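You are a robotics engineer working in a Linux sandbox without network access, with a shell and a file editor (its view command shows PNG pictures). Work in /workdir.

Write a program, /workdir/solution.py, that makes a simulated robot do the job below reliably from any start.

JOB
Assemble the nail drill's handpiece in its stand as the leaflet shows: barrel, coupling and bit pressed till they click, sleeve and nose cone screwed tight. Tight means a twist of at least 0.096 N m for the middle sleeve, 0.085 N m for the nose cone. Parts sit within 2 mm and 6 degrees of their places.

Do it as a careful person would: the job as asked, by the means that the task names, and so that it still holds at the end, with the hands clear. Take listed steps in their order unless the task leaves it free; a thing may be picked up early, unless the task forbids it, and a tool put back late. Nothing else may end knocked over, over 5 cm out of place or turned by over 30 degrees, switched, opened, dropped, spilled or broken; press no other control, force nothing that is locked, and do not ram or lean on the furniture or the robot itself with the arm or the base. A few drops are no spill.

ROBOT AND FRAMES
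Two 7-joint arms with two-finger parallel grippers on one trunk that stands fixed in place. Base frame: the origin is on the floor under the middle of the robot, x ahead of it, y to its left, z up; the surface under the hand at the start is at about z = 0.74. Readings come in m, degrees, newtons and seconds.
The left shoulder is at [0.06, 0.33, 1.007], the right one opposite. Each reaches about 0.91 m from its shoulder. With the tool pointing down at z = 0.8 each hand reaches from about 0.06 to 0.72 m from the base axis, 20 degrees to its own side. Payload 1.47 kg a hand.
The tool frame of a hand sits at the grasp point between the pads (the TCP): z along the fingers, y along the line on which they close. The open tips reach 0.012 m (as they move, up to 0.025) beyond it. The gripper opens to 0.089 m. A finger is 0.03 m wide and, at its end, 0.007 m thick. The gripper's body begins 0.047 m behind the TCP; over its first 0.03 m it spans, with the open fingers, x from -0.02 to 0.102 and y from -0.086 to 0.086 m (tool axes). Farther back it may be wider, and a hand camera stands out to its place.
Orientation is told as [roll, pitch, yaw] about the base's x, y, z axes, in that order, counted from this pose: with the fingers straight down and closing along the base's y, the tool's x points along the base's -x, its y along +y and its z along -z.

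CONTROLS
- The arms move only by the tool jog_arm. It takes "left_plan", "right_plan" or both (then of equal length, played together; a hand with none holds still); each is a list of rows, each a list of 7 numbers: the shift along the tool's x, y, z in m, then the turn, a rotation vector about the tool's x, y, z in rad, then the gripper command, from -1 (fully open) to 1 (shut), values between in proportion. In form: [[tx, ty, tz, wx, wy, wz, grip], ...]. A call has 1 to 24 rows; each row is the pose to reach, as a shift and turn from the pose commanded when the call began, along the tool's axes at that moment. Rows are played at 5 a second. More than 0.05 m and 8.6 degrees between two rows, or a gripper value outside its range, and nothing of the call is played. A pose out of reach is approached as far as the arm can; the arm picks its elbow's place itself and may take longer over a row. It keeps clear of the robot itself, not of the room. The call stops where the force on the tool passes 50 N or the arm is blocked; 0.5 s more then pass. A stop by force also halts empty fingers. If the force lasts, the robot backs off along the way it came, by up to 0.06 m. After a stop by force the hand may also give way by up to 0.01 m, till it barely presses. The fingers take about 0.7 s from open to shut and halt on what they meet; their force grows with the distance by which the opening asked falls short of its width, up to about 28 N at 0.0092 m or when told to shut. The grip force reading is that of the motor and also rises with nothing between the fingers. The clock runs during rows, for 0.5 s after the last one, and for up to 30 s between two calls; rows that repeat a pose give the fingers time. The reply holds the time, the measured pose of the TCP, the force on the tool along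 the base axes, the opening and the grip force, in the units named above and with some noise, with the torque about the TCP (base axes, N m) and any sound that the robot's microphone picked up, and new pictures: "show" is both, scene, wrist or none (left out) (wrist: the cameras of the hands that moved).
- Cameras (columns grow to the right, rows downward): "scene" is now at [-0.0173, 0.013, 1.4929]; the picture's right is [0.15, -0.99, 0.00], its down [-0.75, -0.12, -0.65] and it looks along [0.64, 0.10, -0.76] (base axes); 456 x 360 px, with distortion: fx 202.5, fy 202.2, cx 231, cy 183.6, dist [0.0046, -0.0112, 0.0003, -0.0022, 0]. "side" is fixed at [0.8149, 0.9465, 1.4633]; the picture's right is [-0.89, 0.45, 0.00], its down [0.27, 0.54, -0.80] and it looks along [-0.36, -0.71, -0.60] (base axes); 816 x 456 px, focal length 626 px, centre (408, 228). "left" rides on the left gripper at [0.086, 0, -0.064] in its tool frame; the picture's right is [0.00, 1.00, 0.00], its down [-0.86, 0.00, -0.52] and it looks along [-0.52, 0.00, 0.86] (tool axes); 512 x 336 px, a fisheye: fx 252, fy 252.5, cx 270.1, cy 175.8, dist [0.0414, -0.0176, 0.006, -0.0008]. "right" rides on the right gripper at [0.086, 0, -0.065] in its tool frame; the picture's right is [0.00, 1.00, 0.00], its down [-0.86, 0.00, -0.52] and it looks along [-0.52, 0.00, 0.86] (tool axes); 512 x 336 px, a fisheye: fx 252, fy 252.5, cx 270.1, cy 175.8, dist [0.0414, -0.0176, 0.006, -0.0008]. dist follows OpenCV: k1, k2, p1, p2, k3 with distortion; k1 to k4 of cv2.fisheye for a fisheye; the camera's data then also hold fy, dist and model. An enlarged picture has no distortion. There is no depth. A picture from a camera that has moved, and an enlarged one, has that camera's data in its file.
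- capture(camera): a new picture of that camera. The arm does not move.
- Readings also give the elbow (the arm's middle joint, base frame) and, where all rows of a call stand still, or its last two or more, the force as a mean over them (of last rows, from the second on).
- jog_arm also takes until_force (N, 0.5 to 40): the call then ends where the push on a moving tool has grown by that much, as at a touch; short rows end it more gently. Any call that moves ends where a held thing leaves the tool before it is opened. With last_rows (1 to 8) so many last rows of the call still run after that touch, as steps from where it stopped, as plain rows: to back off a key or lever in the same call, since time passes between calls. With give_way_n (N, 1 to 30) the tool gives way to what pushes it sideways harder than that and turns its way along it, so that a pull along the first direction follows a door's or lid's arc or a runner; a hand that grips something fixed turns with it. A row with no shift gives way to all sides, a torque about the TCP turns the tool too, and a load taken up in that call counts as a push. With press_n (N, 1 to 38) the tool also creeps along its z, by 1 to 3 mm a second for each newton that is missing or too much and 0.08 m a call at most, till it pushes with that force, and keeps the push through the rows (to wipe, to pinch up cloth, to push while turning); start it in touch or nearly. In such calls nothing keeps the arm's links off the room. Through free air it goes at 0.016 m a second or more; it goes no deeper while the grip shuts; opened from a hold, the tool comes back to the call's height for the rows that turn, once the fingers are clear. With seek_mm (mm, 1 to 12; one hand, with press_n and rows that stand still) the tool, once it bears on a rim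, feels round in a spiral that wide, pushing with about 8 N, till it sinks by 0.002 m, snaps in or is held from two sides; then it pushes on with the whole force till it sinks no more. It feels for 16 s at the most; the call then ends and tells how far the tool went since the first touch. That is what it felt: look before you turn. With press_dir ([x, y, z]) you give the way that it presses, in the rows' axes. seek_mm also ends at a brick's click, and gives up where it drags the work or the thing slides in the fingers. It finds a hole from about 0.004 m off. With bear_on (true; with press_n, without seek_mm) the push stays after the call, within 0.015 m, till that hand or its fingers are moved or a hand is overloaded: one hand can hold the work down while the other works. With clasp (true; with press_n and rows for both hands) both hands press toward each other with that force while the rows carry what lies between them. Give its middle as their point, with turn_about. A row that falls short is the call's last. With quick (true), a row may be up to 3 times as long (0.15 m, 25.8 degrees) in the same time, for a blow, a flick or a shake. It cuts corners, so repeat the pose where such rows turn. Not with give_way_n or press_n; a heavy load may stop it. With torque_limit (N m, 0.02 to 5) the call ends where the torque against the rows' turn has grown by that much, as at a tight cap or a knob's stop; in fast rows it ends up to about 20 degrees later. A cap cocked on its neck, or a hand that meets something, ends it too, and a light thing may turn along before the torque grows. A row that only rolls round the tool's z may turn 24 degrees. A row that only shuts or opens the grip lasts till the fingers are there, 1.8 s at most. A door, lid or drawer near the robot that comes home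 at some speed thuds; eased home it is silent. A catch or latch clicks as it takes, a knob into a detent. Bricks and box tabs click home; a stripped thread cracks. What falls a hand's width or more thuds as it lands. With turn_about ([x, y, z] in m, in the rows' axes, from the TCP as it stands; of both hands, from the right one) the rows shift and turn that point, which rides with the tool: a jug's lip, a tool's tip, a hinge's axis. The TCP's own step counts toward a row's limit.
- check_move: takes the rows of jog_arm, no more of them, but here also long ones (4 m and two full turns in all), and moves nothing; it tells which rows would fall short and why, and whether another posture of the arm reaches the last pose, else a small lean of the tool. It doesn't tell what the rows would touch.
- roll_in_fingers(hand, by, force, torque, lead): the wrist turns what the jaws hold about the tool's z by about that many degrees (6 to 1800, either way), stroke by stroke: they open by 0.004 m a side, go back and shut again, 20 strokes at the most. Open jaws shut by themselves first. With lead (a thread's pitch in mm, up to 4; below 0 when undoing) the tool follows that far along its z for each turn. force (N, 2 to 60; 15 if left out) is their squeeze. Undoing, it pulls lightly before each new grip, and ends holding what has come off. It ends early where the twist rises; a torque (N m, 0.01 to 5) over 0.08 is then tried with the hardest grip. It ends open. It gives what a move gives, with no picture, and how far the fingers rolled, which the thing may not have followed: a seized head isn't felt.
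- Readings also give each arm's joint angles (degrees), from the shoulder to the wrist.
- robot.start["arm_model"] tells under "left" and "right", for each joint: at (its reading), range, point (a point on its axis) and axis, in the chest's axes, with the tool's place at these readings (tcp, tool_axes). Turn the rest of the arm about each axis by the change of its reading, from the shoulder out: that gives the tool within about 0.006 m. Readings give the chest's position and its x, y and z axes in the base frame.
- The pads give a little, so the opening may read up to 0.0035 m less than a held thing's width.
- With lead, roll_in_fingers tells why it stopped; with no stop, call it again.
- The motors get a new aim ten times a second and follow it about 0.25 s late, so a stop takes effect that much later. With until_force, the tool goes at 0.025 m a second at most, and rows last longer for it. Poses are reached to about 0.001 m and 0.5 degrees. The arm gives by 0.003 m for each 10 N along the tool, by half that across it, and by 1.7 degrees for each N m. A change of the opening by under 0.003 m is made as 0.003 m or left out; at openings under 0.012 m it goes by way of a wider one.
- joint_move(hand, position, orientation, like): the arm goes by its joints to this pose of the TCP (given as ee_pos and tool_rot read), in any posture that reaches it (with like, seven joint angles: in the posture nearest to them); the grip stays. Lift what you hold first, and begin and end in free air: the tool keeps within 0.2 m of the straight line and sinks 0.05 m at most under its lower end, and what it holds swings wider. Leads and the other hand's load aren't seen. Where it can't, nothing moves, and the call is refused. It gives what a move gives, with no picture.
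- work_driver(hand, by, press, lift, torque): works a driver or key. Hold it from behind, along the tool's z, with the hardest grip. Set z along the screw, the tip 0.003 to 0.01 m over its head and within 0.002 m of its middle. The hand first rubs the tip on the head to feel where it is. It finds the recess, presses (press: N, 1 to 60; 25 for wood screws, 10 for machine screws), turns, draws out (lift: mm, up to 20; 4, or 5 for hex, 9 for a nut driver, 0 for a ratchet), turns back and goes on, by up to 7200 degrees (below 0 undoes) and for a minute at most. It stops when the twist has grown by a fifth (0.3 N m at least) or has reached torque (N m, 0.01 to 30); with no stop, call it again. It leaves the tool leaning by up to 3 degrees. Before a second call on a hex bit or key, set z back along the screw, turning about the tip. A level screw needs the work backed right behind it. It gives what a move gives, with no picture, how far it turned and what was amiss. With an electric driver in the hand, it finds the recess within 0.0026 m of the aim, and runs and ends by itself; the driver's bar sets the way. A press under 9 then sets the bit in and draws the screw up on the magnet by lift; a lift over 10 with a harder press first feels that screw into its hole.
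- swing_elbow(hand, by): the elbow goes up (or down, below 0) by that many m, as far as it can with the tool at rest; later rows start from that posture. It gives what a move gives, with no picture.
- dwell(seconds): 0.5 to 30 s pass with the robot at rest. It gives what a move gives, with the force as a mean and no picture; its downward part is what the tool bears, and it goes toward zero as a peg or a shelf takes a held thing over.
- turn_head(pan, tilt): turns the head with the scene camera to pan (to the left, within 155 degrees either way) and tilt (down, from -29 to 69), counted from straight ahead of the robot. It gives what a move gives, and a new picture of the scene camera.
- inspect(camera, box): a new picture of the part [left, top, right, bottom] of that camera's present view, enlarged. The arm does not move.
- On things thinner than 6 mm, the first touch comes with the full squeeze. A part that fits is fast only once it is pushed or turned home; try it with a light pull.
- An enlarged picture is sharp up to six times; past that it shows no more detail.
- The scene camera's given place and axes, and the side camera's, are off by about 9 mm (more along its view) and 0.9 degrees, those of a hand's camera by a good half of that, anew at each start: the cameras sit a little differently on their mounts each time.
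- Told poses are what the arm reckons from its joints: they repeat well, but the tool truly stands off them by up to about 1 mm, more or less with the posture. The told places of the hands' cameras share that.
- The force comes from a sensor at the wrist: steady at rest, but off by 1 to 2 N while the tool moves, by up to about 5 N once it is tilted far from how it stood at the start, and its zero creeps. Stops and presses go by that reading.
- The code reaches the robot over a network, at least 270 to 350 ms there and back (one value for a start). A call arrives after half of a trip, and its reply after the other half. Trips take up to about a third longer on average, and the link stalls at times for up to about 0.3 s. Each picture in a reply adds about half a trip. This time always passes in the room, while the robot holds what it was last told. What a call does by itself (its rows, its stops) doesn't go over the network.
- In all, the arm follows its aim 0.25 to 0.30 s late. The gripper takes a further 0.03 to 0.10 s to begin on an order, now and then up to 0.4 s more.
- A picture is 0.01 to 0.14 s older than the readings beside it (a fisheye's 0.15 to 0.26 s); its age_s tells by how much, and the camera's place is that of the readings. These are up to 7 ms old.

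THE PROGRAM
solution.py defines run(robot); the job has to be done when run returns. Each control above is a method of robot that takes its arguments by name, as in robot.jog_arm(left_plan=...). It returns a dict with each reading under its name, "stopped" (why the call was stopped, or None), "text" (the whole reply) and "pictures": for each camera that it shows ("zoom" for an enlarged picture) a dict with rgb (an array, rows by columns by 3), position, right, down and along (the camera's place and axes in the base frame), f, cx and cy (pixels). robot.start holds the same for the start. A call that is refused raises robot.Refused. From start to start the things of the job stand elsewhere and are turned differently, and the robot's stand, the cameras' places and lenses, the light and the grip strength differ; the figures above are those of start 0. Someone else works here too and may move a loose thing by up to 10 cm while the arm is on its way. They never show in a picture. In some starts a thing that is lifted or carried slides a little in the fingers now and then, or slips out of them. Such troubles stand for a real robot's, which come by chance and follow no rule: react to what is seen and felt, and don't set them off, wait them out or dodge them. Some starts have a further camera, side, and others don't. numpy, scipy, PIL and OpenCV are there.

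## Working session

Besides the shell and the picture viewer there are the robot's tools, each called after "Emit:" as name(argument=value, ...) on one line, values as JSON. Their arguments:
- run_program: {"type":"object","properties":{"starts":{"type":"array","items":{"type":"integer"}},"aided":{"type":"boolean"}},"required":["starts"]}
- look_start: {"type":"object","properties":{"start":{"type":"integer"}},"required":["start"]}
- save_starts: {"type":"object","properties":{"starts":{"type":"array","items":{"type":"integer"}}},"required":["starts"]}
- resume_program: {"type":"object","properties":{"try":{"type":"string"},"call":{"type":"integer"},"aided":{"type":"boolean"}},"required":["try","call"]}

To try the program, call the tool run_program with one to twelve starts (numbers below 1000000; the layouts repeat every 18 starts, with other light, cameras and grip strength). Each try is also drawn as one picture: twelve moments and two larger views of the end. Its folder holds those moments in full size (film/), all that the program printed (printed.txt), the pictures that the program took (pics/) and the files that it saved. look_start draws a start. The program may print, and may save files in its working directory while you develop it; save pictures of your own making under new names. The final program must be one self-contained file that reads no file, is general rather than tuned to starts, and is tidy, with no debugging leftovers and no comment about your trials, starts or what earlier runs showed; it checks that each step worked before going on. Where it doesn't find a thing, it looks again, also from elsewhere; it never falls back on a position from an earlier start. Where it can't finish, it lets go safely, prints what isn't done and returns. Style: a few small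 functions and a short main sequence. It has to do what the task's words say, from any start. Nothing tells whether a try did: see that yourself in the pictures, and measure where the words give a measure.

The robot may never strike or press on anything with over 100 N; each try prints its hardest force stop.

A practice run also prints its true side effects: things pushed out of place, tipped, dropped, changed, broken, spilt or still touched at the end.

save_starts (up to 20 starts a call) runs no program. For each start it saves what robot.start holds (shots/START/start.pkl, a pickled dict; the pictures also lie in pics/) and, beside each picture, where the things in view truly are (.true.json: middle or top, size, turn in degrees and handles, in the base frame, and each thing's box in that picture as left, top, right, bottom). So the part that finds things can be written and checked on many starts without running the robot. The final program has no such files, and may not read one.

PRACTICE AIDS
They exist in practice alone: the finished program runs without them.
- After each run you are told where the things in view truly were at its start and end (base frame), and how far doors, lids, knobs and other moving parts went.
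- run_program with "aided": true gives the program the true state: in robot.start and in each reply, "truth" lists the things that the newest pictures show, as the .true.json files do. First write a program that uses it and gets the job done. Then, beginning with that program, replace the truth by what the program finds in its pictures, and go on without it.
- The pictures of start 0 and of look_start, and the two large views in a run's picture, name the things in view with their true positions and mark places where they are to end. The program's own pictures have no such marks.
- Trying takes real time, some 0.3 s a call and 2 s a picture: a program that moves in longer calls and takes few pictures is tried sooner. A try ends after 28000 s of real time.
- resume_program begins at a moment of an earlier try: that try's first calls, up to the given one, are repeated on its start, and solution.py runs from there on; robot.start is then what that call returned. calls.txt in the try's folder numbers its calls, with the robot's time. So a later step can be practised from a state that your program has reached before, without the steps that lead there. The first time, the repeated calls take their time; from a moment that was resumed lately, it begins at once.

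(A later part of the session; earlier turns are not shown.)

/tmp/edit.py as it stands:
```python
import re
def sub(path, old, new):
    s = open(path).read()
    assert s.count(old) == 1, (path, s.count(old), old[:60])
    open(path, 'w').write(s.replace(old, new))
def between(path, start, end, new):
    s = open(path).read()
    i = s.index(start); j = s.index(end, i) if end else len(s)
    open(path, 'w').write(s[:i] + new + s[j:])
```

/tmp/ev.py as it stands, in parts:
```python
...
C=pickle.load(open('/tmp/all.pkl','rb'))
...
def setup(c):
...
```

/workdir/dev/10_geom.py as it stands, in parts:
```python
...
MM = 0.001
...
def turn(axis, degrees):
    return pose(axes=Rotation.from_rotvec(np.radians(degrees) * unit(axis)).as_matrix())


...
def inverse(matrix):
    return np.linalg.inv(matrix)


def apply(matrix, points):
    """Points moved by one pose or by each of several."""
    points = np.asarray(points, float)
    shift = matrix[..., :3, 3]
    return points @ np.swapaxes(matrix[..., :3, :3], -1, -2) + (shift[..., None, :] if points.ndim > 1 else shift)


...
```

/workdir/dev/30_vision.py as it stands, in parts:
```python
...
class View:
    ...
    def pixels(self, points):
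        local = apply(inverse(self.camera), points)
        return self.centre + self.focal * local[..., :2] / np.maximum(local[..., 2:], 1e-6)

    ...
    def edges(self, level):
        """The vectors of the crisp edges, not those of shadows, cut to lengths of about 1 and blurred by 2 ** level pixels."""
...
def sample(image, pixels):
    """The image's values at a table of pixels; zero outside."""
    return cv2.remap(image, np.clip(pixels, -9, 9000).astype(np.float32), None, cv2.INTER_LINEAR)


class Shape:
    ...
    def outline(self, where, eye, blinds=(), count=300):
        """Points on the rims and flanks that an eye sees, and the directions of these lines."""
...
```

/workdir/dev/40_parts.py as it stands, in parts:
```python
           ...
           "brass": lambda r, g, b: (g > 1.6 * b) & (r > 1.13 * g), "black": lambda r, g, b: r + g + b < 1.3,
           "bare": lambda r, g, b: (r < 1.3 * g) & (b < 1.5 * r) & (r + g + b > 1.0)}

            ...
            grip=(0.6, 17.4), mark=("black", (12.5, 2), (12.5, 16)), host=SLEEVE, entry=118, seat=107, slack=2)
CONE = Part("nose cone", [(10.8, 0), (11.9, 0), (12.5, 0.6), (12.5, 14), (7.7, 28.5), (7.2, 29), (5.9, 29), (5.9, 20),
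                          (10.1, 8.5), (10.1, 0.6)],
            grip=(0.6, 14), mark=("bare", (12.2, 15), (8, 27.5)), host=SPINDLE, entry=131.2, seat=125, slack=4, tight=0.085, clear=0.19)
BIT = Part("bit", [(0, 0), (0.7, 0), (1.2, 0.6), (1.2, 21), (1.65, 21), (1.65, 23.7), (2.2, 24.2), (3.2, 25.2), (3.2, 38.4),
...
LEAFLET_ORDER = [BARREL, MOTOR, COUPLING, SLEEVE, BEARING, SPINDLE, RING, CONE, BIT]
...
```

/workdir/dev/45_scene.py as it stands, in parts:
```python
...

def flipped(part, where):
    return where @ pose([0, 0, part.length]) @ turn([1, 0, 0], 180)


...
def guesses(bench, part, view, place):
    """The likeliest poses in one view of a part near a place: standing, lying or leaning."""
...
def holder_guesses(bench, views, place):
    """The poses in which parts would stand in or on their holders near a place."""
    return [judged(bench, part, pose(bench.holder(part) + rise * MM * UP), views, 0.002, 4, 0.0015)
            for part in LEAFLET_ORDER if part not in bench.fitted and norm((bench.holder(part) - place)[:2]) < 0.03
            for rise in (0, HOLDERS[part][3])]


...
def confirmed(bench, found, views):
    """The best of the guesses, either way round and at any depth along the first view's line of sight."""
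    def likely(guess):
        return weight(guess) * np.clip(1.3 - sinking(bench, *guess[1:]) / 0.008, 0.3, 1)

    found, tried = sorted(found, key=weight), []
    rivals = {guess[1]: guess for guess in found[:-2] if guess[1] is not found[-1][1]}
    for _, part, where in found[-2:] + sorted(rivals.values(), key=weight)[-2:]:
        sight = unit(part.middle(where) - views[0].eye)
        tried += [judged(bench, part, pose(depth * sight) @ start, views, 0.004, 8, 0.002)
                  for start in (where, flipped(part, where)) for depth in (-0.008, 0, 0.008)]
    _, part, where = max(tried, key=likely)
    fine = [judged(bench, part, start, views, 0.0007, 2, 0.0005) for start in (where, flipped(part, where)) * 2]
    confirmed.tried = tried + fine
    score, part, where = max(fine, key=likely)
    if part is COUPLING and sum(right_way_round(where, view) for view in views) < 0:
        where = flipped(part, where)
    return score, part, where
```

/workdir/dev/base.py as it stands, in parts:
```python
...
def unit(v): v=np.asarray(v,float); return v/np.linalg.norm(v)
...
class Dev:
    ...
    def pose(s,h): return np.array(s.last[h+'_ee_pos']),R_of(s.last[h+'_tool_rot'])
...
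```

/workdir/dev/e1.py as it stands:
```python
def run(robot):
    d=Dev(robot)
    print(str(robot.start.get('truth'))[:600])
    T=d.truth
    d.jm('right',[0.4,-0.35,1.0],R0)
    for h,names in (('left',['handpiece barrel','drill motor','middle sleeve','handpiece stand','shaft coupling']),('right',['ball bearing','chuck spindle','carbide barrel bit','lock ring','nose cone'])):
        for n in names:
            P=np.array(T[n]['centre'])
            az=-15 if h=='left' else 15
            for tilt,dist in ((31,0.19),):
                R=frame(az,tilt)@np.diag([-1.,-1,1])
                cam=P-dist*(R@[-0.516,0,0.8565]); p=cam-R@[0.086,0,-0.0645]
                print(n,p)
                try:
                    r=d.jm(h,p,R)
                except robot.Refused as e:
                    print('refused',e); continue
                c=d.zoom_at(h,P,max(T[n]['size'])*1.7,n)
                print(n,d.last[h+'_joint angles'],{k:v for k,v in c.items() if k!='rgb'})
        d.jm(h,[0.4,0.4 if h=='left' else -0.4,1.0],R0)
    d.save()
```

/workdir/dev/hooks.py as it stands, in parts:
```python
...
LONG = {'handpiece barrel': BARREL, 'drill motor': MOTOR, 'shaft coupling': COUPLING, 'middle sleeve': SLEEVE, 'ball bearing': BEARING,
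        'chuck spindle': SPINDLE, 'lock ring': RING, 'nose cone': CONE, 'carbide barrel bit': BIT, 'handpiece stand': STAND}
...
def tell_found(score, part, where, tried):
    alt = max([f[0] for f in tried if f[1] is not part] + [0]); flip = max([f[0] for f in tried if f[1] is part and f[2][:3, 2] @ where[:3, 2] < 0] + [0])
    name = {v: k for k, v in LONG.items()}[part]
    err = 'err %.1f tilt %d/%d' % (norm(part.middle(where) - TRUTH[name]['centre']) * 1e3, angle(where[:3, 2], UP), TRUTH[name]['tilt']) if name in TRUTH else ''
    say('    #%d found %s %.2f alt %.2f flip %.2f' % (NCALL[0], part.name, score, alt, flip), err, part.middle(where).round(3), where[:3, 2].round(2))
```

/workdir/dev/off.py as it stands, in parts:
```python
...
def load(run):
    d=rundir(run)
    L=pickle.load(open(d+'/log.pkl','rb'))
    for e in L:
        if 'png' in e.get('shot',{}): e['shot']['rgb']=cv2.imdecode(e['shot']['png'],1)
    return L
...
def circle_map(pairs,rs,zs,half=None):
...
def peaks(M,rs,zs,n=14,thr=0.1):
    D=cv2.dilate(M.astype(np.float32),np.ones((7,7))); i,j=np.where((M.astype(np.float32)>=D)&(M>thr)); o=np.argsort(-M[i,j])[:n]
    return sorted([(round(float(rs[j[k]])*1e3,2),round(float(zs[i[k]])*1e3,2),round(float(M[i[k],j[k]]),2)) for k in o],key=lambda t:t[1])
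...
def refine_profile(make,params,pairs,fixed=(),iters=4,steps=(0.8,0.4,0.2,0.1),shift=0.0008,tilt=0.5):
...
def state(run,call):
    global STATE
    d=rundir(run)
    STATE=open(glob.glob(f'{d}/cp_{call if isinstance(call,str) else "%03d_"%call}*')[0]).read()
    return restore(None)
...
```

View /tmp/a.png

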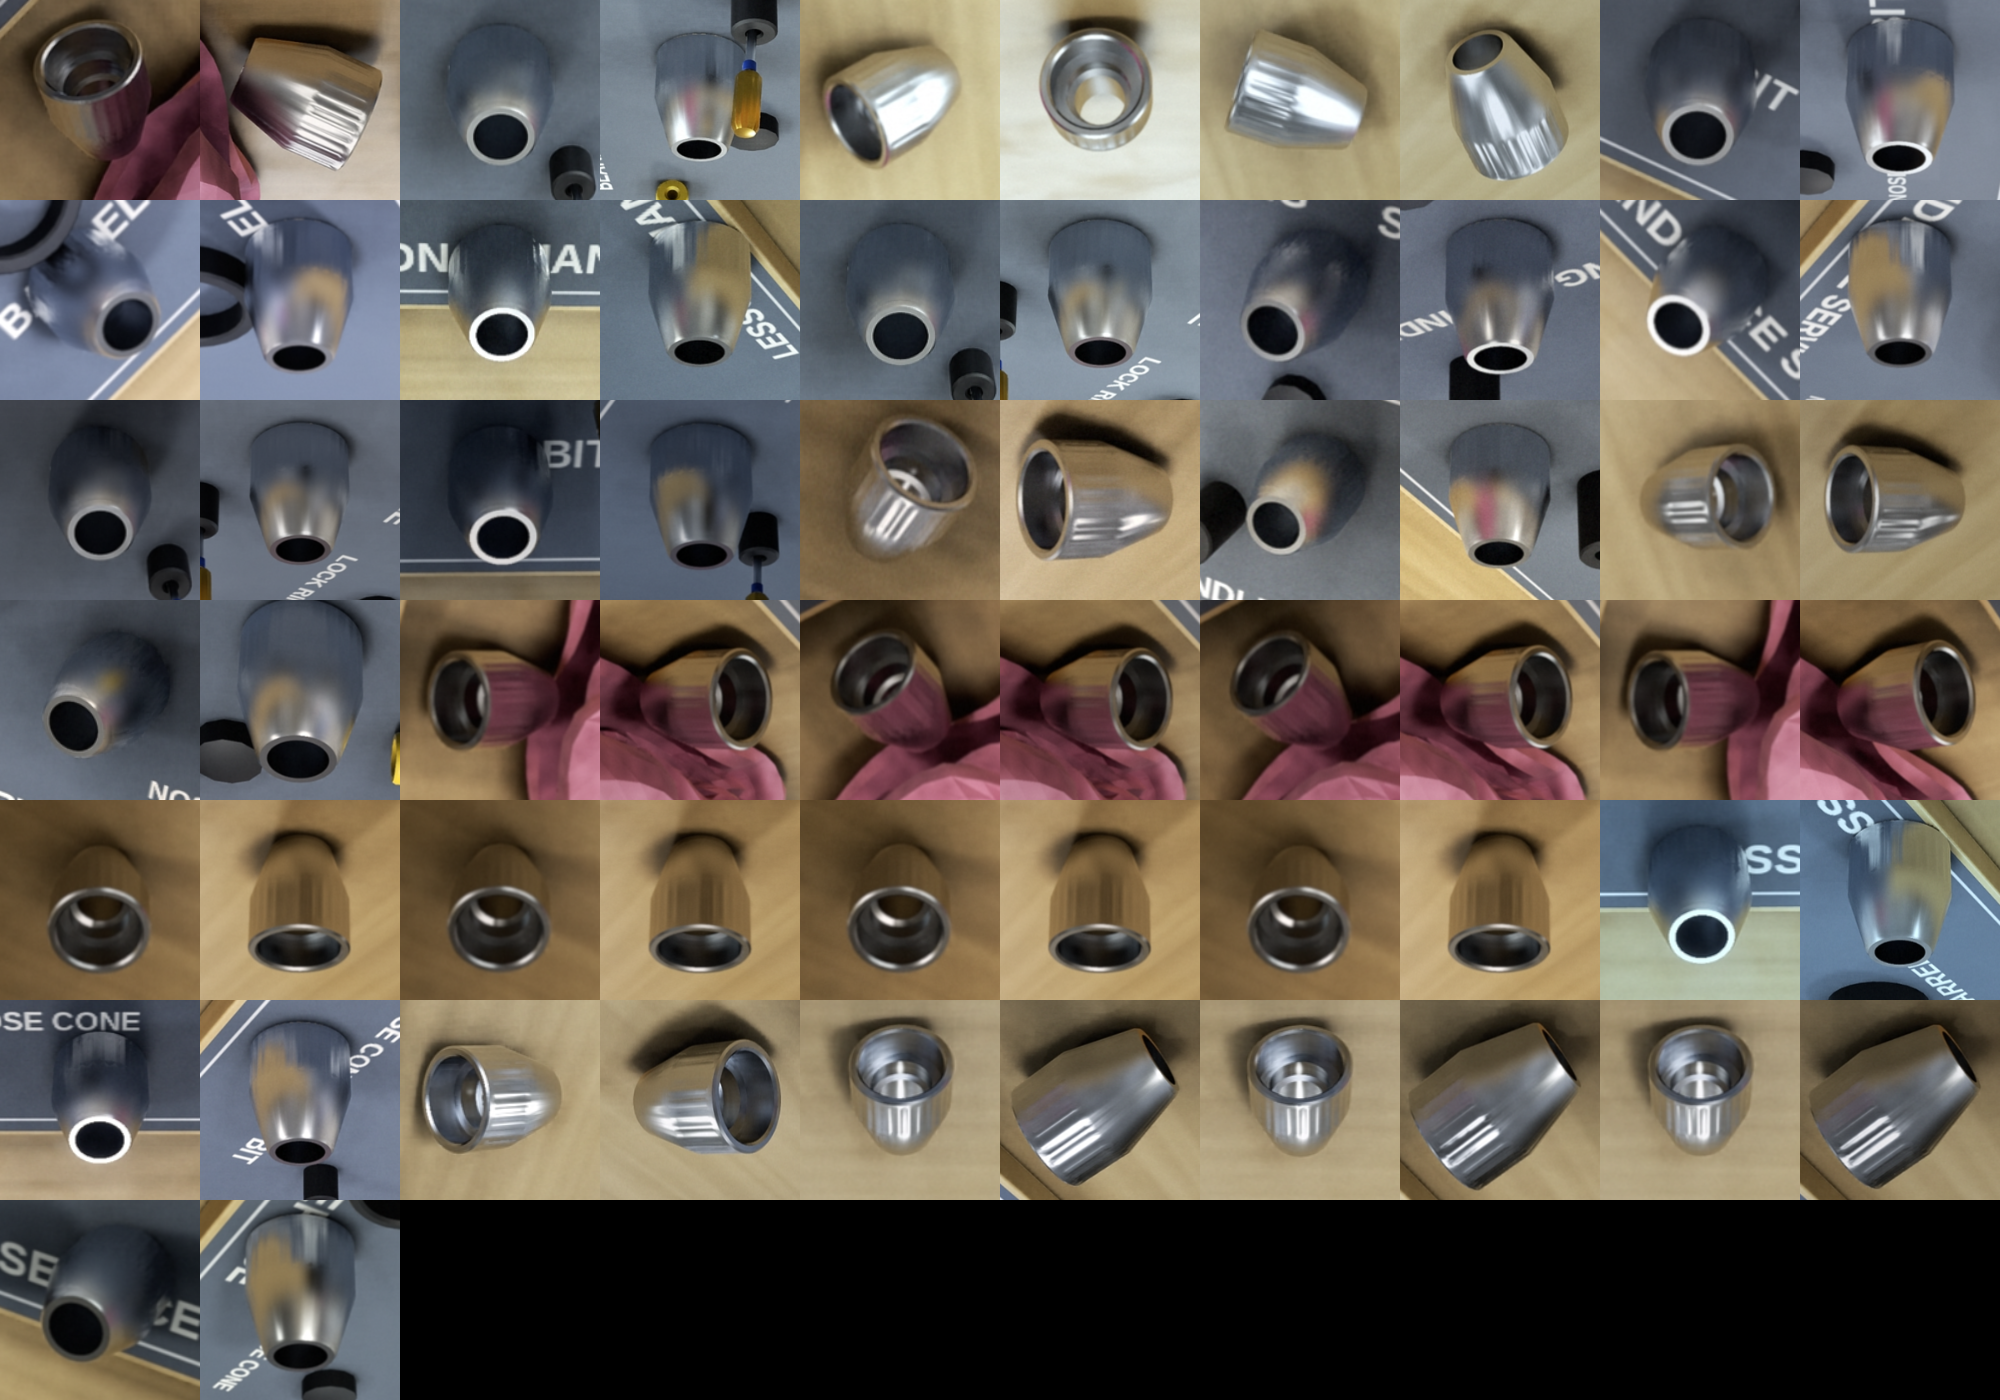

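```bash
cd /workdir && cat > /tmp/cone2.py <<'EOF'
exec(open('/tmp/ev.py').read())
import collections
S=collections.defaultdict(list); pairs={0:[],107:[],180:[]}
for i,w in pickle.load(open('/tmp/cones.pkl','rb')):
    c=C[i]; bench,views=setup(c); k={0:0,1:0,107:107,108:107,180:180}[c['true'][1]['tilt']]
    if i in (404,419,428,435,444,326,327,328,329,330,300,301,305,315): continue
    for v in views:
        v.ignored[:]=False; v.blurred={}; pairs[k].append((v,w))
        P,D=CONE.outline(w,v.eye,count=900); u=v.pixels(P); d=unit(v.pixels(P+1e-4*D)-u+1e-12)
        E=sample(v.edges(0),u[None])[0]; s=E[:,0]*(d[:,1]**2-d[:,0]**2)-2*E[:,1]*d[:,0]*d[:,1]
        Q=apply(inverse(w),P); ring=abs(D@w[:3,2])<1e-3
        for q,r,x in zip(Q,ring,s):
            S[(k,('ring',round(np.hypot(*q[:2])*1e3,1),round(q[2]*1e3,1)) if r else ('flank',q[2]>0.014,np.hypot(*q[:2])>0.0102 or q[2]>0.0205))].append(x)
for k in sorted(S): print(k[0],[float(x) if not isinstance(x,str) else x for x in k[1]],len(S[k]),round(float(np.mean(S[k])),2))
rs,zs=np.arange(4,13.5,0.1)*MM,np.arange(-1,30,0.2)*MM
M=circle_map(pairs[107]+pairs[180],rs,zs); print(peaks(M,rs,zs,20,0.03))
EOF
python3 /tmp/cone2.py
```

```text
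0 ['flank', 0.0, 1.0] 7778 0.45
0 ['flank', 1.0, 1.0] 1496 0.41
0 ['ring', 5.9, 20.0] 1060 -0.07
0 ['ring', 5.9, 29.0] 5208 0.64
0 ['ring', 7.2, 29.0] 6384 0.14
0 ['ring', 7.7, 28.5] 5776 0.12
0 ['ring', 10.1, 0.6] 62 -0.01
0 ['ring', 10.1, 8.5] 677 0.0
0 ['ring', 10.8, 0.0] 9 0.02
0 ['ring', 11.9, 0.0] 1224 0.59
0 ['ring', 12.5, 0.6] 5293 0.39
0 ['ring', 12.5, 14.0] 6377 0.17
107 ['flank', 0.0, 1.0] 5082 0.59
107 ['flank', 1.0, 1.0] 1258 0.57
107 ['ring', 5.9, 20.0] 417 -0.01
107 ['ring', 5.9, 29.0] 504 0.7
107 ['ring', 7.2, 29.0] 946 0.47
107 ['ring', 7.7, 28.5] 1629 0.45
107 ['ring', 10.1, 0.6] 4183 0.5
107 ['ring', 10.1, 8.5] 1721 0.21
107 ['ring', 10.8, 0.0] 5370 0.3
107 ['ring', 11.9, -0.0] 6141 0.27
107 ['ring', 12.5, 0.6] 5315 0.41
107 ['ring', 12.5, 14.0] 3453 0.19
180 ['flank', 0.0, 1.0] 556 0.47
180 ['flank', 1.0, 1.0] 102 0.41
180 ['ring', 5.9, 20.0] 72 -0.07
180 ['ring', 5.9, 29.0] 8 0.0
180 ['ring', 7.2, 29.0] 62 0.21
180 ['ring', 7.7, 28.5] 158 0.46
180 ['ring', 10.1, 0.6] 552 0.49
180 ['ring', 10.1, 8.5] 224 0.22
180 ['ring', 10.8, 0.0] 684 0.3
180 ['ring', 11.9, 0.0] 756 0.27
180 ['ring', 12.5, 0.6] 663 0.42
180 ['ring', 12.5, 14.0] 379 0.18
[(10.8, -0.0, 0.26), (10.1, 0.6, 0.4), (12.6, 0.6, 0.36), (7.3, 5.2, 0.06), (4.1, 5.4, 0.05), (5.7, 6.8, 0.09), (7.4, 8.4, 0.15), (4.0, 9.8, 0.05), (5.1, 10.8, 0.07), (6.3, 12.0, 0.07), (7.4, 13.2, 0.09), (12.6, 13.6, 0.14), (5.9, 14.2, 0.07), (9.6, 15.2, 0.05), (10.1, 15.6, 0.05), (11.7, 16.8, 0.1), (10.9, 19.2, 0.08), (10.1, 21.6, 0.07), (7.4, 29.0, 0.21), (5.9, 29.0, 0.12)]
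```

```bash
cd /workdir && cat >> /tmp/cone2.py <<'EOF'
M=circle_map(pairs[0],rs,zs); print(peaks(M,rs,zs,20,0.05))
def make(a,b,c,d,e,f,g,h,i,j,k,l): return [(a,0),(b,0),(c,d),(c,e),(f,29),(g,29),(g,h),(i,h),(i,j),(k,j),(k,l)]
P=pairs[0][::3]+pairs[107][::2]+pairs[180]
refine_profile(make,dict(a=10.8,b=11.9,c=12.5,d=0.6,e=14,f=7.6,g=5.9,h=13.2,i=7.4,j=8.4,k=10.1,l=0.6),P,iters=3,steps=(0.4,0.2,0.1),shift=0.0004)
EOF
python3 /tmp/cone2.py | tail -2
```

```text
[(12.5, 0.6, 0.21), (12.6, 13.6, 0.12), (10.6, 20.4, 0.09), (10.2, 21.8, 0.09), (9.6, 23.8, 0.1), (9.1, 24.6, 0.1), (5.8, 29.0, 0.64), (7.5, 29.0, 0.18)]
0.073 [(10.2, 0), (12.0, 0), (12.5, 0.7), (12.5, 13.6), (7.6, 29), (5.9, 29), (5.9, 13.3), (7.4, 13.3), (7.4, 8.4), (10.1, 8.4), (10.1, 0.8)]
```

```bash
cd /workdir && cat > /tmp/e.py <<'EOF'
exec(open('/tmp/edit.py').read())
sub('dev/40_parts.py','''[(10.8, 0), (11.9, 0), (12.5, 0.6), (12.5, 14), (7.7, 28.5), (7.2, 29), (5.9, 29), (5.9, 20),
                          (10.1, 8.5), (10.1, 0.6)],''','''[(10.7, 0), (12, 0), (12.5, 0.6), (12.5, 14), (7.6, 29), (5.9, 29), (5.9, 13.3), (7.4, 13.3),
                          (7.4, 8.4), (10.1, 8.4), (10.1, 0.6)],''')
sub('dev/40_parts.py','''"bare": lambda r, g, b: (r < 1.3 * g) & (b < 1.5 * r) & (r + g + b > 1.0)}''','''"chrome": lambda r, g, b: (b < 1.5 * r) & (r + g + b > 1.0)}''')
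sub('dev/40_parts.py','mark=("bare"','mark=("chrome"')
sub('dev/45_scene.py','''def flipped(part, where):
    return where @ pose([0, 0, part.length]) @ turn([1, 0, 0], 180)''','''def flipped(part, where, pivot=0.5):
    """A part turned end over end about a point at some share of its length."""
    return where @ pose([0, 0, 2 * pivot * part.length]) @ turn([1, 0, 0], 180)''')
sub('dev/45_scene.py','''for start in (where, flipped(part, where)) * 2]''','''
            for start in [where, where] + [flipped(part, where, pivot) for pivot in (0, 0.5, 0.5, 1)]]''')
sub('dev/45_scene.py','0.0005) \n','0.0005)\n')
EOF
python3 /tmp/e.py; cat > /tmp/regr.py <<'EOF'
exec(open('/tmp/ev.py').read())
def say(*a): print(*a,flush=True)
half=int(sys.argv[1]); kinds=sys.argv[2].split(',')
C2=[(i,c) for i,c in enumerate(C) if any(k in (c['true'][0] if c['true'] else 'none') for k in kinds) and not (c['run']=='29.70' and c['n']>360)][half::2]
for i,c in C2:
    bench,views=setup(c); place=c['place']
    if c['run']=='29.64': bench.clutter=state('29.64','*searched')[1].clutter
    found=[g for p in LEAFLET_ORDER if p not in bench.fitted for g in guesses(bench,p,views[0],place)]
    s,p,w=max(found+holder_guesses(bench,views[:1],place),key=weight); print(i,c['run'],c['n'],'|',c['true'] and c['true'][0],'known'*bool(c['true'] and LONG[c['true'][0]] in bench.loose),'| first',p.name,round(s,2),end=' ')
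    if len(views)>1: tell_found(*confirmed(bench,found+holder_guesses(bench,views,place),views),confirmed.tried)
    else: print(flush=True)
EOF
(python3 /tmp/regr.py 0 cone,none > /tmp/rg0.txt 2>&1 &  python3 /tmp/regr.py 1 cone,none > /tmp/rg1.txt 2>&1 & wait) ; sort -n /tmp/rg0.txt /tmp/rg1.txt | grep "| nose" | cut -c1-125
```

```text
0 18.0 44 | nose cone  | first nose cone 0.42     #114 found nose cone 0.29 alt 0.12 flip 0.12 err 0.8 tilt 107/107 [ 0.7   -
9 18.0 410 | nose cone  | first nose cone 0.44     #114 found nose cone 0.49 alt 0.06 flip 0.19 err 0.9 tilt 106/107 [ 0.436 
11 18.5 48 | nose cone  | first bit 0.62     #119 found bit 0.44 alt 0.29 flip 0.08 err 0.6 tilt 4/4 [ 0.559 -0.199  0.769] [
12 18.5 59 | nose cone  | first nose cone 0.35     #119 found nose cone 0.38 alt 0.12 flip 0.10 err 0.4 tilt 0/0 [ 0.572 -0.1
31 22.6 50 | nose cone  | first nose cone 0.38     #136 found nose cone 0.40 alt 0.12 flip 0.27 err 1.3 tilt 106/107 [ 0.725 
44 22.6 576 | nose cone  | first nose cone 0.39     #136 found nose cone 0.38 alt 0.06 flip 0.15 err 0.9 tilt 106/107 [0.429 
46 24.1 59 | nose cone  | first nose cone 0.46     #115 found nose cone 0.45 alt 0.10 flip 0.07 err 1.3 tilt 106/107 [ 0.435 
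57 24.11 51 | nose cone  | first bit 0.58     #127 found bit 0.46 alt 0.35 flip 0.07 err 1.1 tilt 2/3 [ 0.555 -0.249  0.769] 
58 24.11 63 | nose cone  | first nose cone 0.41     #127 found nose cone 0.33 alt 0.16 flip 0.10 err 1.8 tilt 0/0 [ 0.527 -0.
70 24.12 66 | nose cone  | first nose cone 0.4     #143 found nose cone 0.37 alt 0.12 flip 0.10 err 0.9 tilt 0/0 [ 0.529 -0.1
83 24.15 70 | nose cone  | first nose cone 0.32     #124 found nose cone 0.28 alt 0.12 flip 0.08 err 1.2 tilt 0/0 [0.522 0.17
91 24.17 53 | nose cone  | first nose cone 0.32     #126 found nose cone 0.34 alt 0.18 flip 0.08 err 1.6 tilt 0/0 [ 0.583 -0.
102 24.4 63 | nose cone  | first nose cone 0.4     #119 found nose cone 0.37 alt 0.09 flip 0.10 err 0.3 tilt 0/0 [0.505 0.035
112 24.5 50 | nose cone  | first bit 0.62     #121 found bit 0.49 alt 0.29 flip 0.12 err 0.5 tilt 4/4 [ 0.559 -0.199  0.769] 
113 24.5 61 | nose cone  | first nose cone 0.33     #121 found nose cone 0.36 alt 0.12 flip 0.09 err 0.6 tilt 0/0 [ 0.573 -0.
131 24.9 49 | nose cone  | first nose cone 0.48     #125 found nose cone 0.35 alt 0.12 flip 0.09 err 0.6 tilt 0/0 [ 0.533 -0.
142 24.9 471 | nose cone  | first nose cone 0.36     #125 found nose cone 0.31 alt 0.05 flip 0.11 err 0.9 tilt 2/0 [ 0.601 -0
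144 26.37 59 | nose cone  | first nose cone 0.41     #114 found nose cone 0.40 alt 0.09 flip 0.09 err 1.2 tilt 106/107 [ 0.43
156 26.38 76 | nose cone  | first nose cone 0.35     #136 found nose cone 0.30 alt 0.12 flip 0.07 err 1.3 tilt 1/0 [ 0.51  -0
164 26.41 54 | nose cone  | first bit 0.62     #125 found bit 0.46 alt 0.37 flip 0.13 err 1.1 tilt 5/4 [ 0.558 -0.199  0.769]
165 26.41 65 | nose cone  | first nose cone 0.47     #125 found nose cone 0.42 alt 0.13 flip 0.09 err 0.7 tilt 0/0 [ 0.572 -0
179 26.43 74 | nose cone  | first nose cone 0.26     #119 found nose cone 0.24 alt 0.13 flip 0.08 err 0.2 tilt 0/0 [0.577 0.1
195 26.45 48 | nose cone  | first nose cone 0.53     #122 found nose cone 0.38 alt 0.13 flip 0.11 err 0.4 tilt 0/0 [ 0.533 -0
206 29.54 47 | nose cone  | first nose cone 0.3     #130 found nose cone 0.31 alt 0.09 flip 0.11 err 0.9 tilt 106/107 [ 0.699
219 29.54 551 | nose cone  | first nose cone 0.34     #130 found nose cone 0.38 alt 0.06 flip 0.15 err 1.3 tilt 108/108 [ 0.4
221 29.57 56 | nose cone  | first nose cone 0.4     #119 found nose cone 0.36 alt 0.15 flip 0.10 err 1.5 tilt 0/0 [ 0.673 -0.
230 29.57 507 | nose cone  | first nose cone 0.4     #119 found nose cone 0.35 alt 0.12 flip 0.08 err 1.0 tilt 0/0 [ 0.66  -0
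231 29.60 51 | nose cone  | first nose cone 0.38     #130 found nose cone 0.45 alt 0.09 flip 0.30 err 1.0 tilt 106/107 [ 0.72
243 29.60 570 | nose cone  | first nose cone 0.4     #130 found nose cone 0.42 alt 0.04 flip 0.17 err 0.6 tilt 106/107 [ 0.42
248 29.61 74 | nose cone  | first nose cone 0.25     #147 found nose cone 0.23 alt 0.12 flip 0.06 err 1.3 tilt 2/0 [0.577 0.1
263 29.62 59 | nose cone  | first spindle 0.33     #132 found nose cone 0.41 alt 0.26 flip 0.10 err 0.7 tilt 0/0 [ 0.609 -0.0
273 29.64 49 | nose cone  | first nose cone 0.33     #260 found middle sleeve 0.22 alt 0.26 flip 0.12 err 468.2 tilt 94/90 [ 
275 29.64 67 | nose cone  | first nose cone 0.34     #260 found nose cone 0.33 alt 0.21 flip 0.19 err 1.2 tilt 107/107 [ 0.66
297 29.64 243 | nose cone  | first nose cone 0.32     #260 found nose cone 0.32 alt 0.18 flip 0.21 err 1.0 tilt 107/107 [ 0.6
299 29.64 609 | nose cone  | first nose cone 0.3     #260 found nose cone 0.31 alt 0.15 flip 0.21 err 1.1 tilt 107/107 [ 0.66
300 29.64 624 | nose cone  | first nose cone 0.34     #260 found nose cone 0.36 alt 0.13 flip 0.20 err 0.9 tilt 106/107 [ 0.6
301 29.64 634 | nose cone  | first nose cone 0.31     #260 found nose cone 0.29 alt 0.15 flip 0.19 err 1.0 tilt 107/107 [ 0.6
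305 29.64 706 | nose cone  | first nose cone 0.42     #260 found nose cone 0.26 alt 0.10 flip 0.19 err 1.1 tilt 106/107 [ 0.6
315 29.64 767 | nose cone  | first nose cone 0.33     #260 found nose cone 0.32 alt 0.14 flip 0.20 err 1.0 tilt 107/107 [ 0.6
322 29.64 835 | nose cone  | first nose cone 0.25 
323 29.64 837 | nose cone  | first nose cone 0.37     #260 found nose cone 0.33 alt 0.15 flip 0.20 err 1.3 tilt 107/107 [ 0.6
324 29.64 889 | nose cone  | first nose cone 0.35     #260 found nose cone 0.35 alt 0.05 flip 0.17 err 384.4 tilt 179/107 [ 0
325 29.64 897 | nose cone  | first nose cone 0.34     #260 found nose cone 0.33 alt 0.07 flip 0.15 err 384.0 tilt 179/107 [ 0
326 29.64 949 | nose cone  | first nose cone 0.35     #260 found nose cone 0.33 alt 0.06 flip 0.17 err 384.3 tilt 179/107 [ 0
327 29.64 957 | nose cone  | first nose cone 0.35     #260 found nose cone 0.36 alt 0.07 flip 0.16 err 384.3 tilt 179/107 [ 0
328 29.64 965 | nose cone  | first nose cone 0.35     #260 found nose cone 0.35 alt 0.06 flip 0.16 err 384.4 tilt 179/107 [ 0
329 29.64 1017 | nose cone  | first nose cone 0.36     #260 found nose cone 0.37 alt 0.06 flip 0.17 err 384.4 tilt 179/107 [ 
330 29.64 1025 | nose cone  | first nose cone 0.34     #260 found nose cone 0.36 alt 0.06 flip 0.16 err 384.4 tilt 179/107 [ 
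332 29.66 59 | nose cone  | first nose cone 0.33     #111 found nose cone 0.36 alt 0.15 flip 0.09 err 0.8 tilt 0/0 [ 0.529 -0
346 29.67 98 | nose cone  | first nose cone 0.4     #134 found nose cone 0.36 alt 0.10 flip 0.08 err 1.2 tilt 0/0 [0.556 0.19
352 29.67 545 | nose cone  | first nose cone 0.42     #134 found nose cone 0.36 alt 0.07 flip 0.09 err 0.9 tilt 0/0 [0.615 0.
355 29.68 71 | nose cone  | first nose cone 0.47     #119 found nose cone 0.34 alt 0.09 flip 0.09 err 1.6 tilt 0/0 [ 0.516 -0
364 29.69 73 | nose cone  | first nose cone 0.46     #128 found nose cone 0.38 alt 0.12 flip 0.10 err 1.2 tilt 0/0 [0.522 0.1
375 29.70 63 | nose cone  | first nose cone 0.46     #128 found nose cone 0.39 alt 0.16 flip 0.15 err 0.9 tilt 107/107 [0.455
381 29.70 103 | nose cone known | first nose cone 0.2     #128 found spindle 0.21 alt 0.14 flip 0.22 err 400.1 tilt 90/0 [0.4
452 29.71 65 | nose cone  | first nose cone 0.42     #131 found nose cone 0.36 alt 0.14 flip 0.08 err 0.6 tilt 0/0 [ 0.582 -0
462 29.71 540 | nose cone  | first nose cone 0.32     #131 found nose cone 0.33 alt 0.07 flip 0.11 err 1.0 tilt 0/0 [ 0.598 -
```

```bash
cd /workdir && sort -n /tmp/rg0.txt /tmp/rg1.txt | grep "| None" | grep found | sed 's/nose cone/cone/g; s/lock ring/ring/g; s/middle sleeve/sleeve/g' | awk '$13>0.165' | cut -c1-150; sort -n /tmp/rg0.txt /tmp/rg1.txt | grep "| None" | wc -l
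```

```text
36 22.6 87 | None  | first cone 0.2     #136 found cone 0.17 alt 0.12 flip 0.14 err 373.9 tilt 78/107 [0.487 0.142 0.766] [-0.98 -0.01  0.19]
69 24.12 58 | None  | first spindle 0.42     #143 found spindle 0.43 alt 0.23 flip 0.10 err 0.9 tilt 0/0 [ 0.692 -0.215  0.778] [-0.    0.01  1.  ]
71 24.12 74 | None  | first cone 0.21     #143 found spindle 0.17 alt 0.10 flip 0.13 err 316.6 tilt 91/0 [0.539 0.06  0.748] [-0.01  1.   -0.02]
97 24.17 99 | None  | first spindle 0.22     #126 found spindle 0.17 alt 0.10 flip 0.15 err 448.7 tilt 90/0 [0.715 0.282 0.745] [ 1.    0.01 -0.01]
121 24.5 137 | None  | first motor 0.37     #121 found cone 0.20 alt 0.12 flip 0.10 err 477.7 tilt 80/0 [0.811 0.245 0.755] [-0.02  0.99  0.16]
158 26.38 96 | None  | first cone 0.19     #136 found spindle 0.25 alt 0.13 flip 0.16 err 205.8 tilt 89/0 [ 0.491 -0.028  0.749] [0.   1.   0.01]
196 26.45 56 | None  | first spindle 0.46     #122 found spindle 0.36 alt 0.11 flip 0.08 err 1.1 tilt 0/0 [ 0.65  -0.164  0.776] [0. 0. 1.]
233 29.60 70 | None  | first spindle 0.47     #130 found spindle 0.39 alt 0.13 flip 0.09 err 0.5 tilt 1/0 [ 0.642 -0.065  0.777] [-0.02  0.02  1.  ]
235 29.60 85 | None  | first cone 0.21     #130 found cone 0.17 alt 0.11 flip 0.18 err 342.8 tilt 59/107 [0.488 0.101 0.768] [-0.86 -0.01  0.5 ]
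289 29.64 168 | None  | first cone 0.21     #260 found spindle 0.21 alt 0.11 flip 0.20 err 239.1 tilt 89/0 [0.498 0.023 0.745] [-0.01  1.    0.  ]
293 29.64 205 | None  | first spindle 0.17     #260 found spindle 0.18 alt 0.08 flip 0.17 err 212.7 tilt 90/0 [ 0.49  -0.019  0.749] [ 0.01  1.   -0. 
298 29.64 247 | None  | first bit 0.4     #260 found cone 0.35 alt 0.21 flip 0.20 err 0.5 tilt 106/107 [ 0.66  -0.311  0.752] [ 0.07 -0.96 -0.28]
303 29.64 642 | None  | first cone 0.17     #260 found cone 0.20 alt 0.13 flip 0.17 err 182.2 tilt 116/107 [ 0.527 -0.189  0.775] [ 0.89  0.   -0.45]
369 29.69 107 | None  | first spindle 0.33     #128 found bit 0.30 alt 0.23 flip 0.20 err 486.8 tilt 89/3 [0.588 0.297 0.76 ] [-1.   -0.    0.01]
450 29.71 49 | None  | first spindle 0.5     #131 found spindle 0.40 alt 0.19 flip 0.09 err 1.1 tilt 0/0 [ 0.711 -0.166  0.778] [-0.01  0.01  1.  ]
73
```

```bash
cd /workdir && cat /tmp/r12.py | head -40; cat /tmp/tab.py; python3 /tmp/tab.py coupling 24 26 29
```

```text
exec(open('/workdir/dev/off.py').read())
def setq(rig,a,q):
    T=a.chain.forward(q[None])[0][0]
    rig.readings.update({a.name+'_ee_pos':T[:3,3],a.name+'_tool_rot':Rotation.from_matrix(T[:3,:3]@TOOL_DOWN).as_euler('xyz',degrees=True),a.name+'_joint angles':np.degrees(q)})
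def jog(self,*goals,opening=None,**k):
    if opening is not None: self.rig.readings[self.name+'_width']=opening
    if goals:
        q,ok=self.chain.solve(goals[-1][None],self.joints[None]); setq(self.rig,self,q[0])
    return dict(stopped=None)
def swing(self,q): setq(self.rig,self,q)
Arm.jog=jog; Arm.swing=swing
if __name__=='__main__':
  for run,cp,part in (('24.12','*done_bearing',SPINDLE),('24.17','*done_coupling',SLEEVE)):
    rig,bench,_=state(run,cp)
    arm,(tool,opening),docks=plan_pick(rig,bench,part)
    above=tool@pose([0,0,-0.06])
    print(arm.name,'other',arm.other.tool[:3,3], 'self',arm.tool[:3,3])
    try: park(arm.other,bench); print('parked')
    except Trouble as t: print('park',t)
    arm.jog(opening=opening)
    S=bench.solids()+arm.other.solids()
    q,st=arm.chain.postures(above[None],S); print(st,np.degrees(q).round(), 'room',arm.room(above[None],S), arm.chain.postures(tool[None],bench.solids(part)))
    print('armclear',[ (i,round(float(clearance([s],*arm.chain.balls(q))[0]),3)) for i,s in enumerate(S) if clearance([s],*arm.chain.balls(q))[0]<0.05])
    print('room',[ (i,round(float(arm.room(above[None],[s])[0]),4),s.half) for i,s in enumerate(S) if arm.room(above[None],[s])[0]<0.01])
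    try: arm.reach([above],bench.solids(),room=0); print('ok')
    except Trouble as t: print(t)
import glob,re,sys
part=sys.argv[1]; L={'barrel':60,'motor':69,'coupling':18,'middle sleeve':66,'bearing':8,'spindle':56,'lock ring':18,'nose cone':29,'bit':40}
order=list(L); prev='searched' if part=='barrel' else 'done '+order[order.index(part)-1]
for d in sorted(sum((glob.glob('/workdir/runs/%03d_start*'%int(r)) for r in sys.argv[2:]),[])):
    s=open(d+'/out.txt').read()
    if prev not in s: continue
    s=s.split(prev)[1].split('done '+part)[0]; out=[]; lines=s.split('\n'); pr=None
    for i,l in enumerate(lines):
        m=re.search(r'(lowered|wiggled|hopped|measured)(?: to)? \[(.*?)\]',l)
        if 'poised' in l: out.append('|')
        if 'TROUBLE' in l: out.append('T')
        if 'heard' in l: out.append('*')
        if '  over ' in l: out.append('P')
        if m:
            t=re.search(r'truth (.*?) \[(.*?)\] yaw \S+ tilt (\d+)',lines[i+1])
            out.append('%s%.1f'%(m[1][0],float(m[2].split(',')[2]))+('(%.0f%s)'%(float(t[2].split(',')[2])*1e3-752-L[t[1]]/2,'/'+t[3] if int(t[3])>3 else '') if t else ''))
    print(d.split('/')[-1].replace('_start','.'),' '.join(out[:16]))
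024.1 | l94.4(95) w93.5(94) l91.2(92) m92.0(92) P * m86.2(87)
024.11 | l93.2(93) w93.3(93) l91.6(92) m91.4(92) P * m86.6(87)
024.12 | l94.1(94) w93.9(94) l92.9(93) l91.3(91) m92.0(93) P * m86.4(87)
024.13 T | l92.7(94) l91.4(93) l90.7(91) m91.0(92) P * m86.5(87)
024.14 T T | l93.2(94) w93.4(94) l92.3(93) m93.0(93) P * m84.8(87) T P m86.1(87)
024.15 | l92.7(94) l91.6(93) m92.3(93) P * m86.5(87)
024.16 | l93.3(93) w93.3(93) l91.6(92) m91.7(92) P * m86.3(87)
024.17 | l93.1(94) w92.9(94) l91.2(92) m92.5(92) P * m86.4(87)
024.3 | l93.3(93) w92.7(93) l91.1(92) m91.9(92) P * m86.2(87)
024.4 | l92.7(94) l91.5(93) m92.7(93) P * m86.7(87)
024.9 | l92.8(93) l92.2(93) m92.7(93) P * m86.9(87)
026.30 T | l93.2(93) w93.0(93) l91.2(92) m91.7(92) P * m86.7(87)
026.32 | l93.0(93) l91.0(92) m91.7(92) P * m86.1(87)
026.35 | l93.8(94) w93.5(94) l91.7(92) m92.1(92) P * m86.6(87)
026.36 | l93.0(93) w92.8(93) l91.0(91) m91.1(91) P * m86.7(87)
026.37 | l89.7(90/179) T | l92.8(93) l91.5(92) m92.2(92) P * m86.2(87)
026.38 | l94.1(94) w93.9(94) l92.9(93) m92.8(93) P * m86.4(87)
026.41 T | l93.2(93) w93.1(93) l91.0(91) m91.1(91) P * m86.6(87)
026.42 | l93.3(93) w93.4(94) l91.7(92) m91.9(92) P * m86.1(87)
026.43 T T T T T T T T T T
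026.44 | l93.3(94) w92.8(93) l90.6(91) m91.4(91) P * m86.7(87)
026.45 | l86.3(89/97) T | l93.4(93) w93.3(93) l91.4(91) m91.6(91) P * m86.0(87)
026.46 T | l92.2(93) l90.6(92) m91.7(92) P * m86.6(87)
029.54 | l93.3(93) w93.0(93) l91.1(91) m91.3(91) P * m86.6(87)
029.57 | l94.3(95) w94.0(95) l92.4(93) l91.3(91) m91.4(93) P * m86.3(87)
029.60 | l92.7(94) l91.9(93) l91.3(91) m91.5(92) P * m85.1(86)
029.61 | l93.3(94) w93.2(94) l91.2(92) m92.1(92) P * m84.8(86)
029.62 | l93.7(95) w92.9(94) l90.8(92) m92.2(92) P * m85.6(86)
029.64 | l93.6(94) w93.7(94) l92.0(92) m92.0(92) P * m84.7(87)
029.66 | l93.0(94) w92.8(94) l90.9(92) m92.2(92) P * m86.5(87)
029.67 | l92.7(93) l91.5(92) m91.9(92) P * m86.7(87)
029.68 | l93.0(93) l91.7(92) m92.2(92) P * m85.8(87)
029.69 | l95.0(96) w93.9(95) l91.9(93) l91.2(92) m91.5(92) P * m86.7(87)
029.70 | l95.0(95) w94.1(94) l93.0(93) l89.5(91/14) m90.6(91/14) P T P T P T T * T T
029.71 | l93.7(94) w93.5(94) l91.0(91) m91.5(91) P * m86.5(86)
```

```bash
cd /workdir && for p in barrel bit bearing; do echo $p; python3 /tmp/tab.py $p 26 29 | cut -c1-150; done
```

```text
barrel
026.30 | l31.8(32) l25.0(25) m25.0(25) P * m15.2(15)
026.32 | l32.2(32) l27.0(27) m26.8(27) P * m14.9(15)
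026.35 | l31.8(32) l24.7(25) m24.7(25) P * m15.1(15)
026.36 | l29.6(30) l23.4(24) m23.9(24) P * m15.0(15)
026.37 | l32.2(32) l24.5(24) m24.5(24) P * m15.1(15)
026.38 | l30.3(30) l24.1(24) m24.1(24) P * m15.0(15)
026.41 | l31.6(32) l24.3(25) m24.6(25) P * m15.0(15)
026.42 | l32.1(32) l24.3(25) m24.9(25) P * m14.6(15)
026.43 | l31.7(32) l24.4(25) m24.6(25) P * m14.7(15)
026.44 | l31.6(32) l23.8(24) m24.3(24) P * m15.6(16)
026.45 | l32.7(33) l25.2(25) m25.2(25) P * m15.2(15)
026.46 | l32.3(33) l31.4(31) m31.4(32) P * m15.0(15)
029.54 | l32.3(32) l24.9(25) m25.2(25) P * m15.2(15)
029.57 | l31.1(31) l24.1(24) m24.3(24) P * m15.7(16)
029.60 | l31.7(32) l23.9(24) m24.2(24) P * m15.5(15)
029.61 T | l31.6(32) l24.5(25) m24.7(25) P * m14.7(15)
029.62 | l28.4(28) l24.2(24) m24.1(24) P * m15.9(16)
029.64 | l29.4(30) l24.7(25) m24.4(25) P * m14.9(15)
029.66 | l32.3(33) l25.0(25) m25.1(25) P * m15.0(15)
029.67 | l31.9(32) l24.5(25) m24.5(25) P * m15.2(15)
029.68 | l29.6(30) l24.4(24) m24.4(24) P * m14.5(15)
029.69 | l39.8(40) w32.5(32) l24.3(25) m24.6(25) P * m15.0(15)
029.70 | l32.3(32) l24.7(25) m25.0(25) P * m14.8(15)
029.71 | l32.9(33) l31.7(32) m33.4(33) P * m14.8(15)
bit
026.30 | l143.3(145) * l140.4(142) m141.0(142)
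026.36 | l146.1(147) * l141.1(142) m141.1(142)
026.37 | l143.4(144) * l140.8(142) m140.9(142)
026.38 | l144.7(145) * l141.7(142) m141.4(142)
026.41 | l145.7(146) * l141.7(142) m141.0(142)
026.42 
026.45 | l146.5(147) * l142.3(143) m142.5(143)
029.54 | l146.6(147) * l142.2(142) m141.8(142)
029.57 | l143.2(144) * l141.1(142) m140.6(142)
029.60 | l146.4(147) * l141.0(142) m141.6(142)
029.61 | l145.9(146) * l141.4(142) m140.3(142)
029.62 | l146.0(147) * l140.9(142) m140.7(142)
029.66 | l145.9(146) * l141.4(142) m140.8(142)
029.67 | l145.6(146) * l141.3(142) m141.0(142)
029.68 | l146.7(147) * l141.5(142) m141.6(142)
029.69 T | l147.2(147) * l141.8(142) m141.1(142)
029.71 | l143.5(145) * l140.4(142) m140.9(142)
bearing
026.30 | l131.8(133) w131.4(132) l130.6(131) m131.5(131) T T P m130.1(130)
026.32 | l132.0(132) w131.8(132) l129.3(130) m130.5(130) P m129.9(130)
026.35 | l132.5(133) w132.3(132) l132.1(132) m132.6(132) P m130.0(130)
026.36 | l131.8(132) w131.5(132) l129.4(130) m130.3(130) P m131.1(130)
026.37 | l130.1(130) l130.1(130) m130.1(130) P m130.0(130)
026.38 | l132.2(132) w132.1(132) l131.7(132) m132.0(132) P m130.2(130)
026.41 | l132.7(133) w132.5(132) l131.3(131) m131.7(131) P m130.0(130)
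026.42 | l130.4(130) l129.8(130) m130.3(130) P m130.5(130)
026.44 | l132.4(133) w132.3(133) l131.9(133) m130.2(132/24) P T P T P T T
026.45 | l132.3(132) w132.1(132) l130.4(131) m131.2(131) P m129.9(130)
026.46 | l132.9(133) w129.9(130) l129.7(130) m130.4(130) P m129.8(130)
029.54 | l132.4(133/4) w131.7(132/4) l130.1(131) m131.1(131) P m130.1(130)
029.57 | l129.8(130) l129.4(130) m130.1(130) P m130.1(130)
029.60 | l132.5(133) w132.3(132) l129.2(130) m130.4(130) P m130.0(130)
029.61 | l132.7(133) w129.8(130) l129.4(130) m130.1(130) P m130.0(130)
029.62 | l133.2(133) w132.2(132) l130.6(131) m131.4(131) P m129.8(130)
029.64 | l132.6(132) w132.4(132) l131.6(132) m131.9(132) P m130.6(130)
029.66 | l132.3(132) w132.2(132) l131.4(132) m131.8(132) T T P m130.2(130)
029.67 | l132.3(132) w132.1(132) l131.2(131) m131.3(131) P m130.0(130)
029.68 | l132.3(133) w132.1(133) l131.6(132) m132.4(132) P m130.1(130) T P m129.8(130)
029.69 | l132.8(133) w132.7(133) l131.8(132) m131.9(132) P m130.2(130)
029.71 | l132.5(133) w132.2(132) l130.6(131) m131.3(131) P m130.0(130)
```

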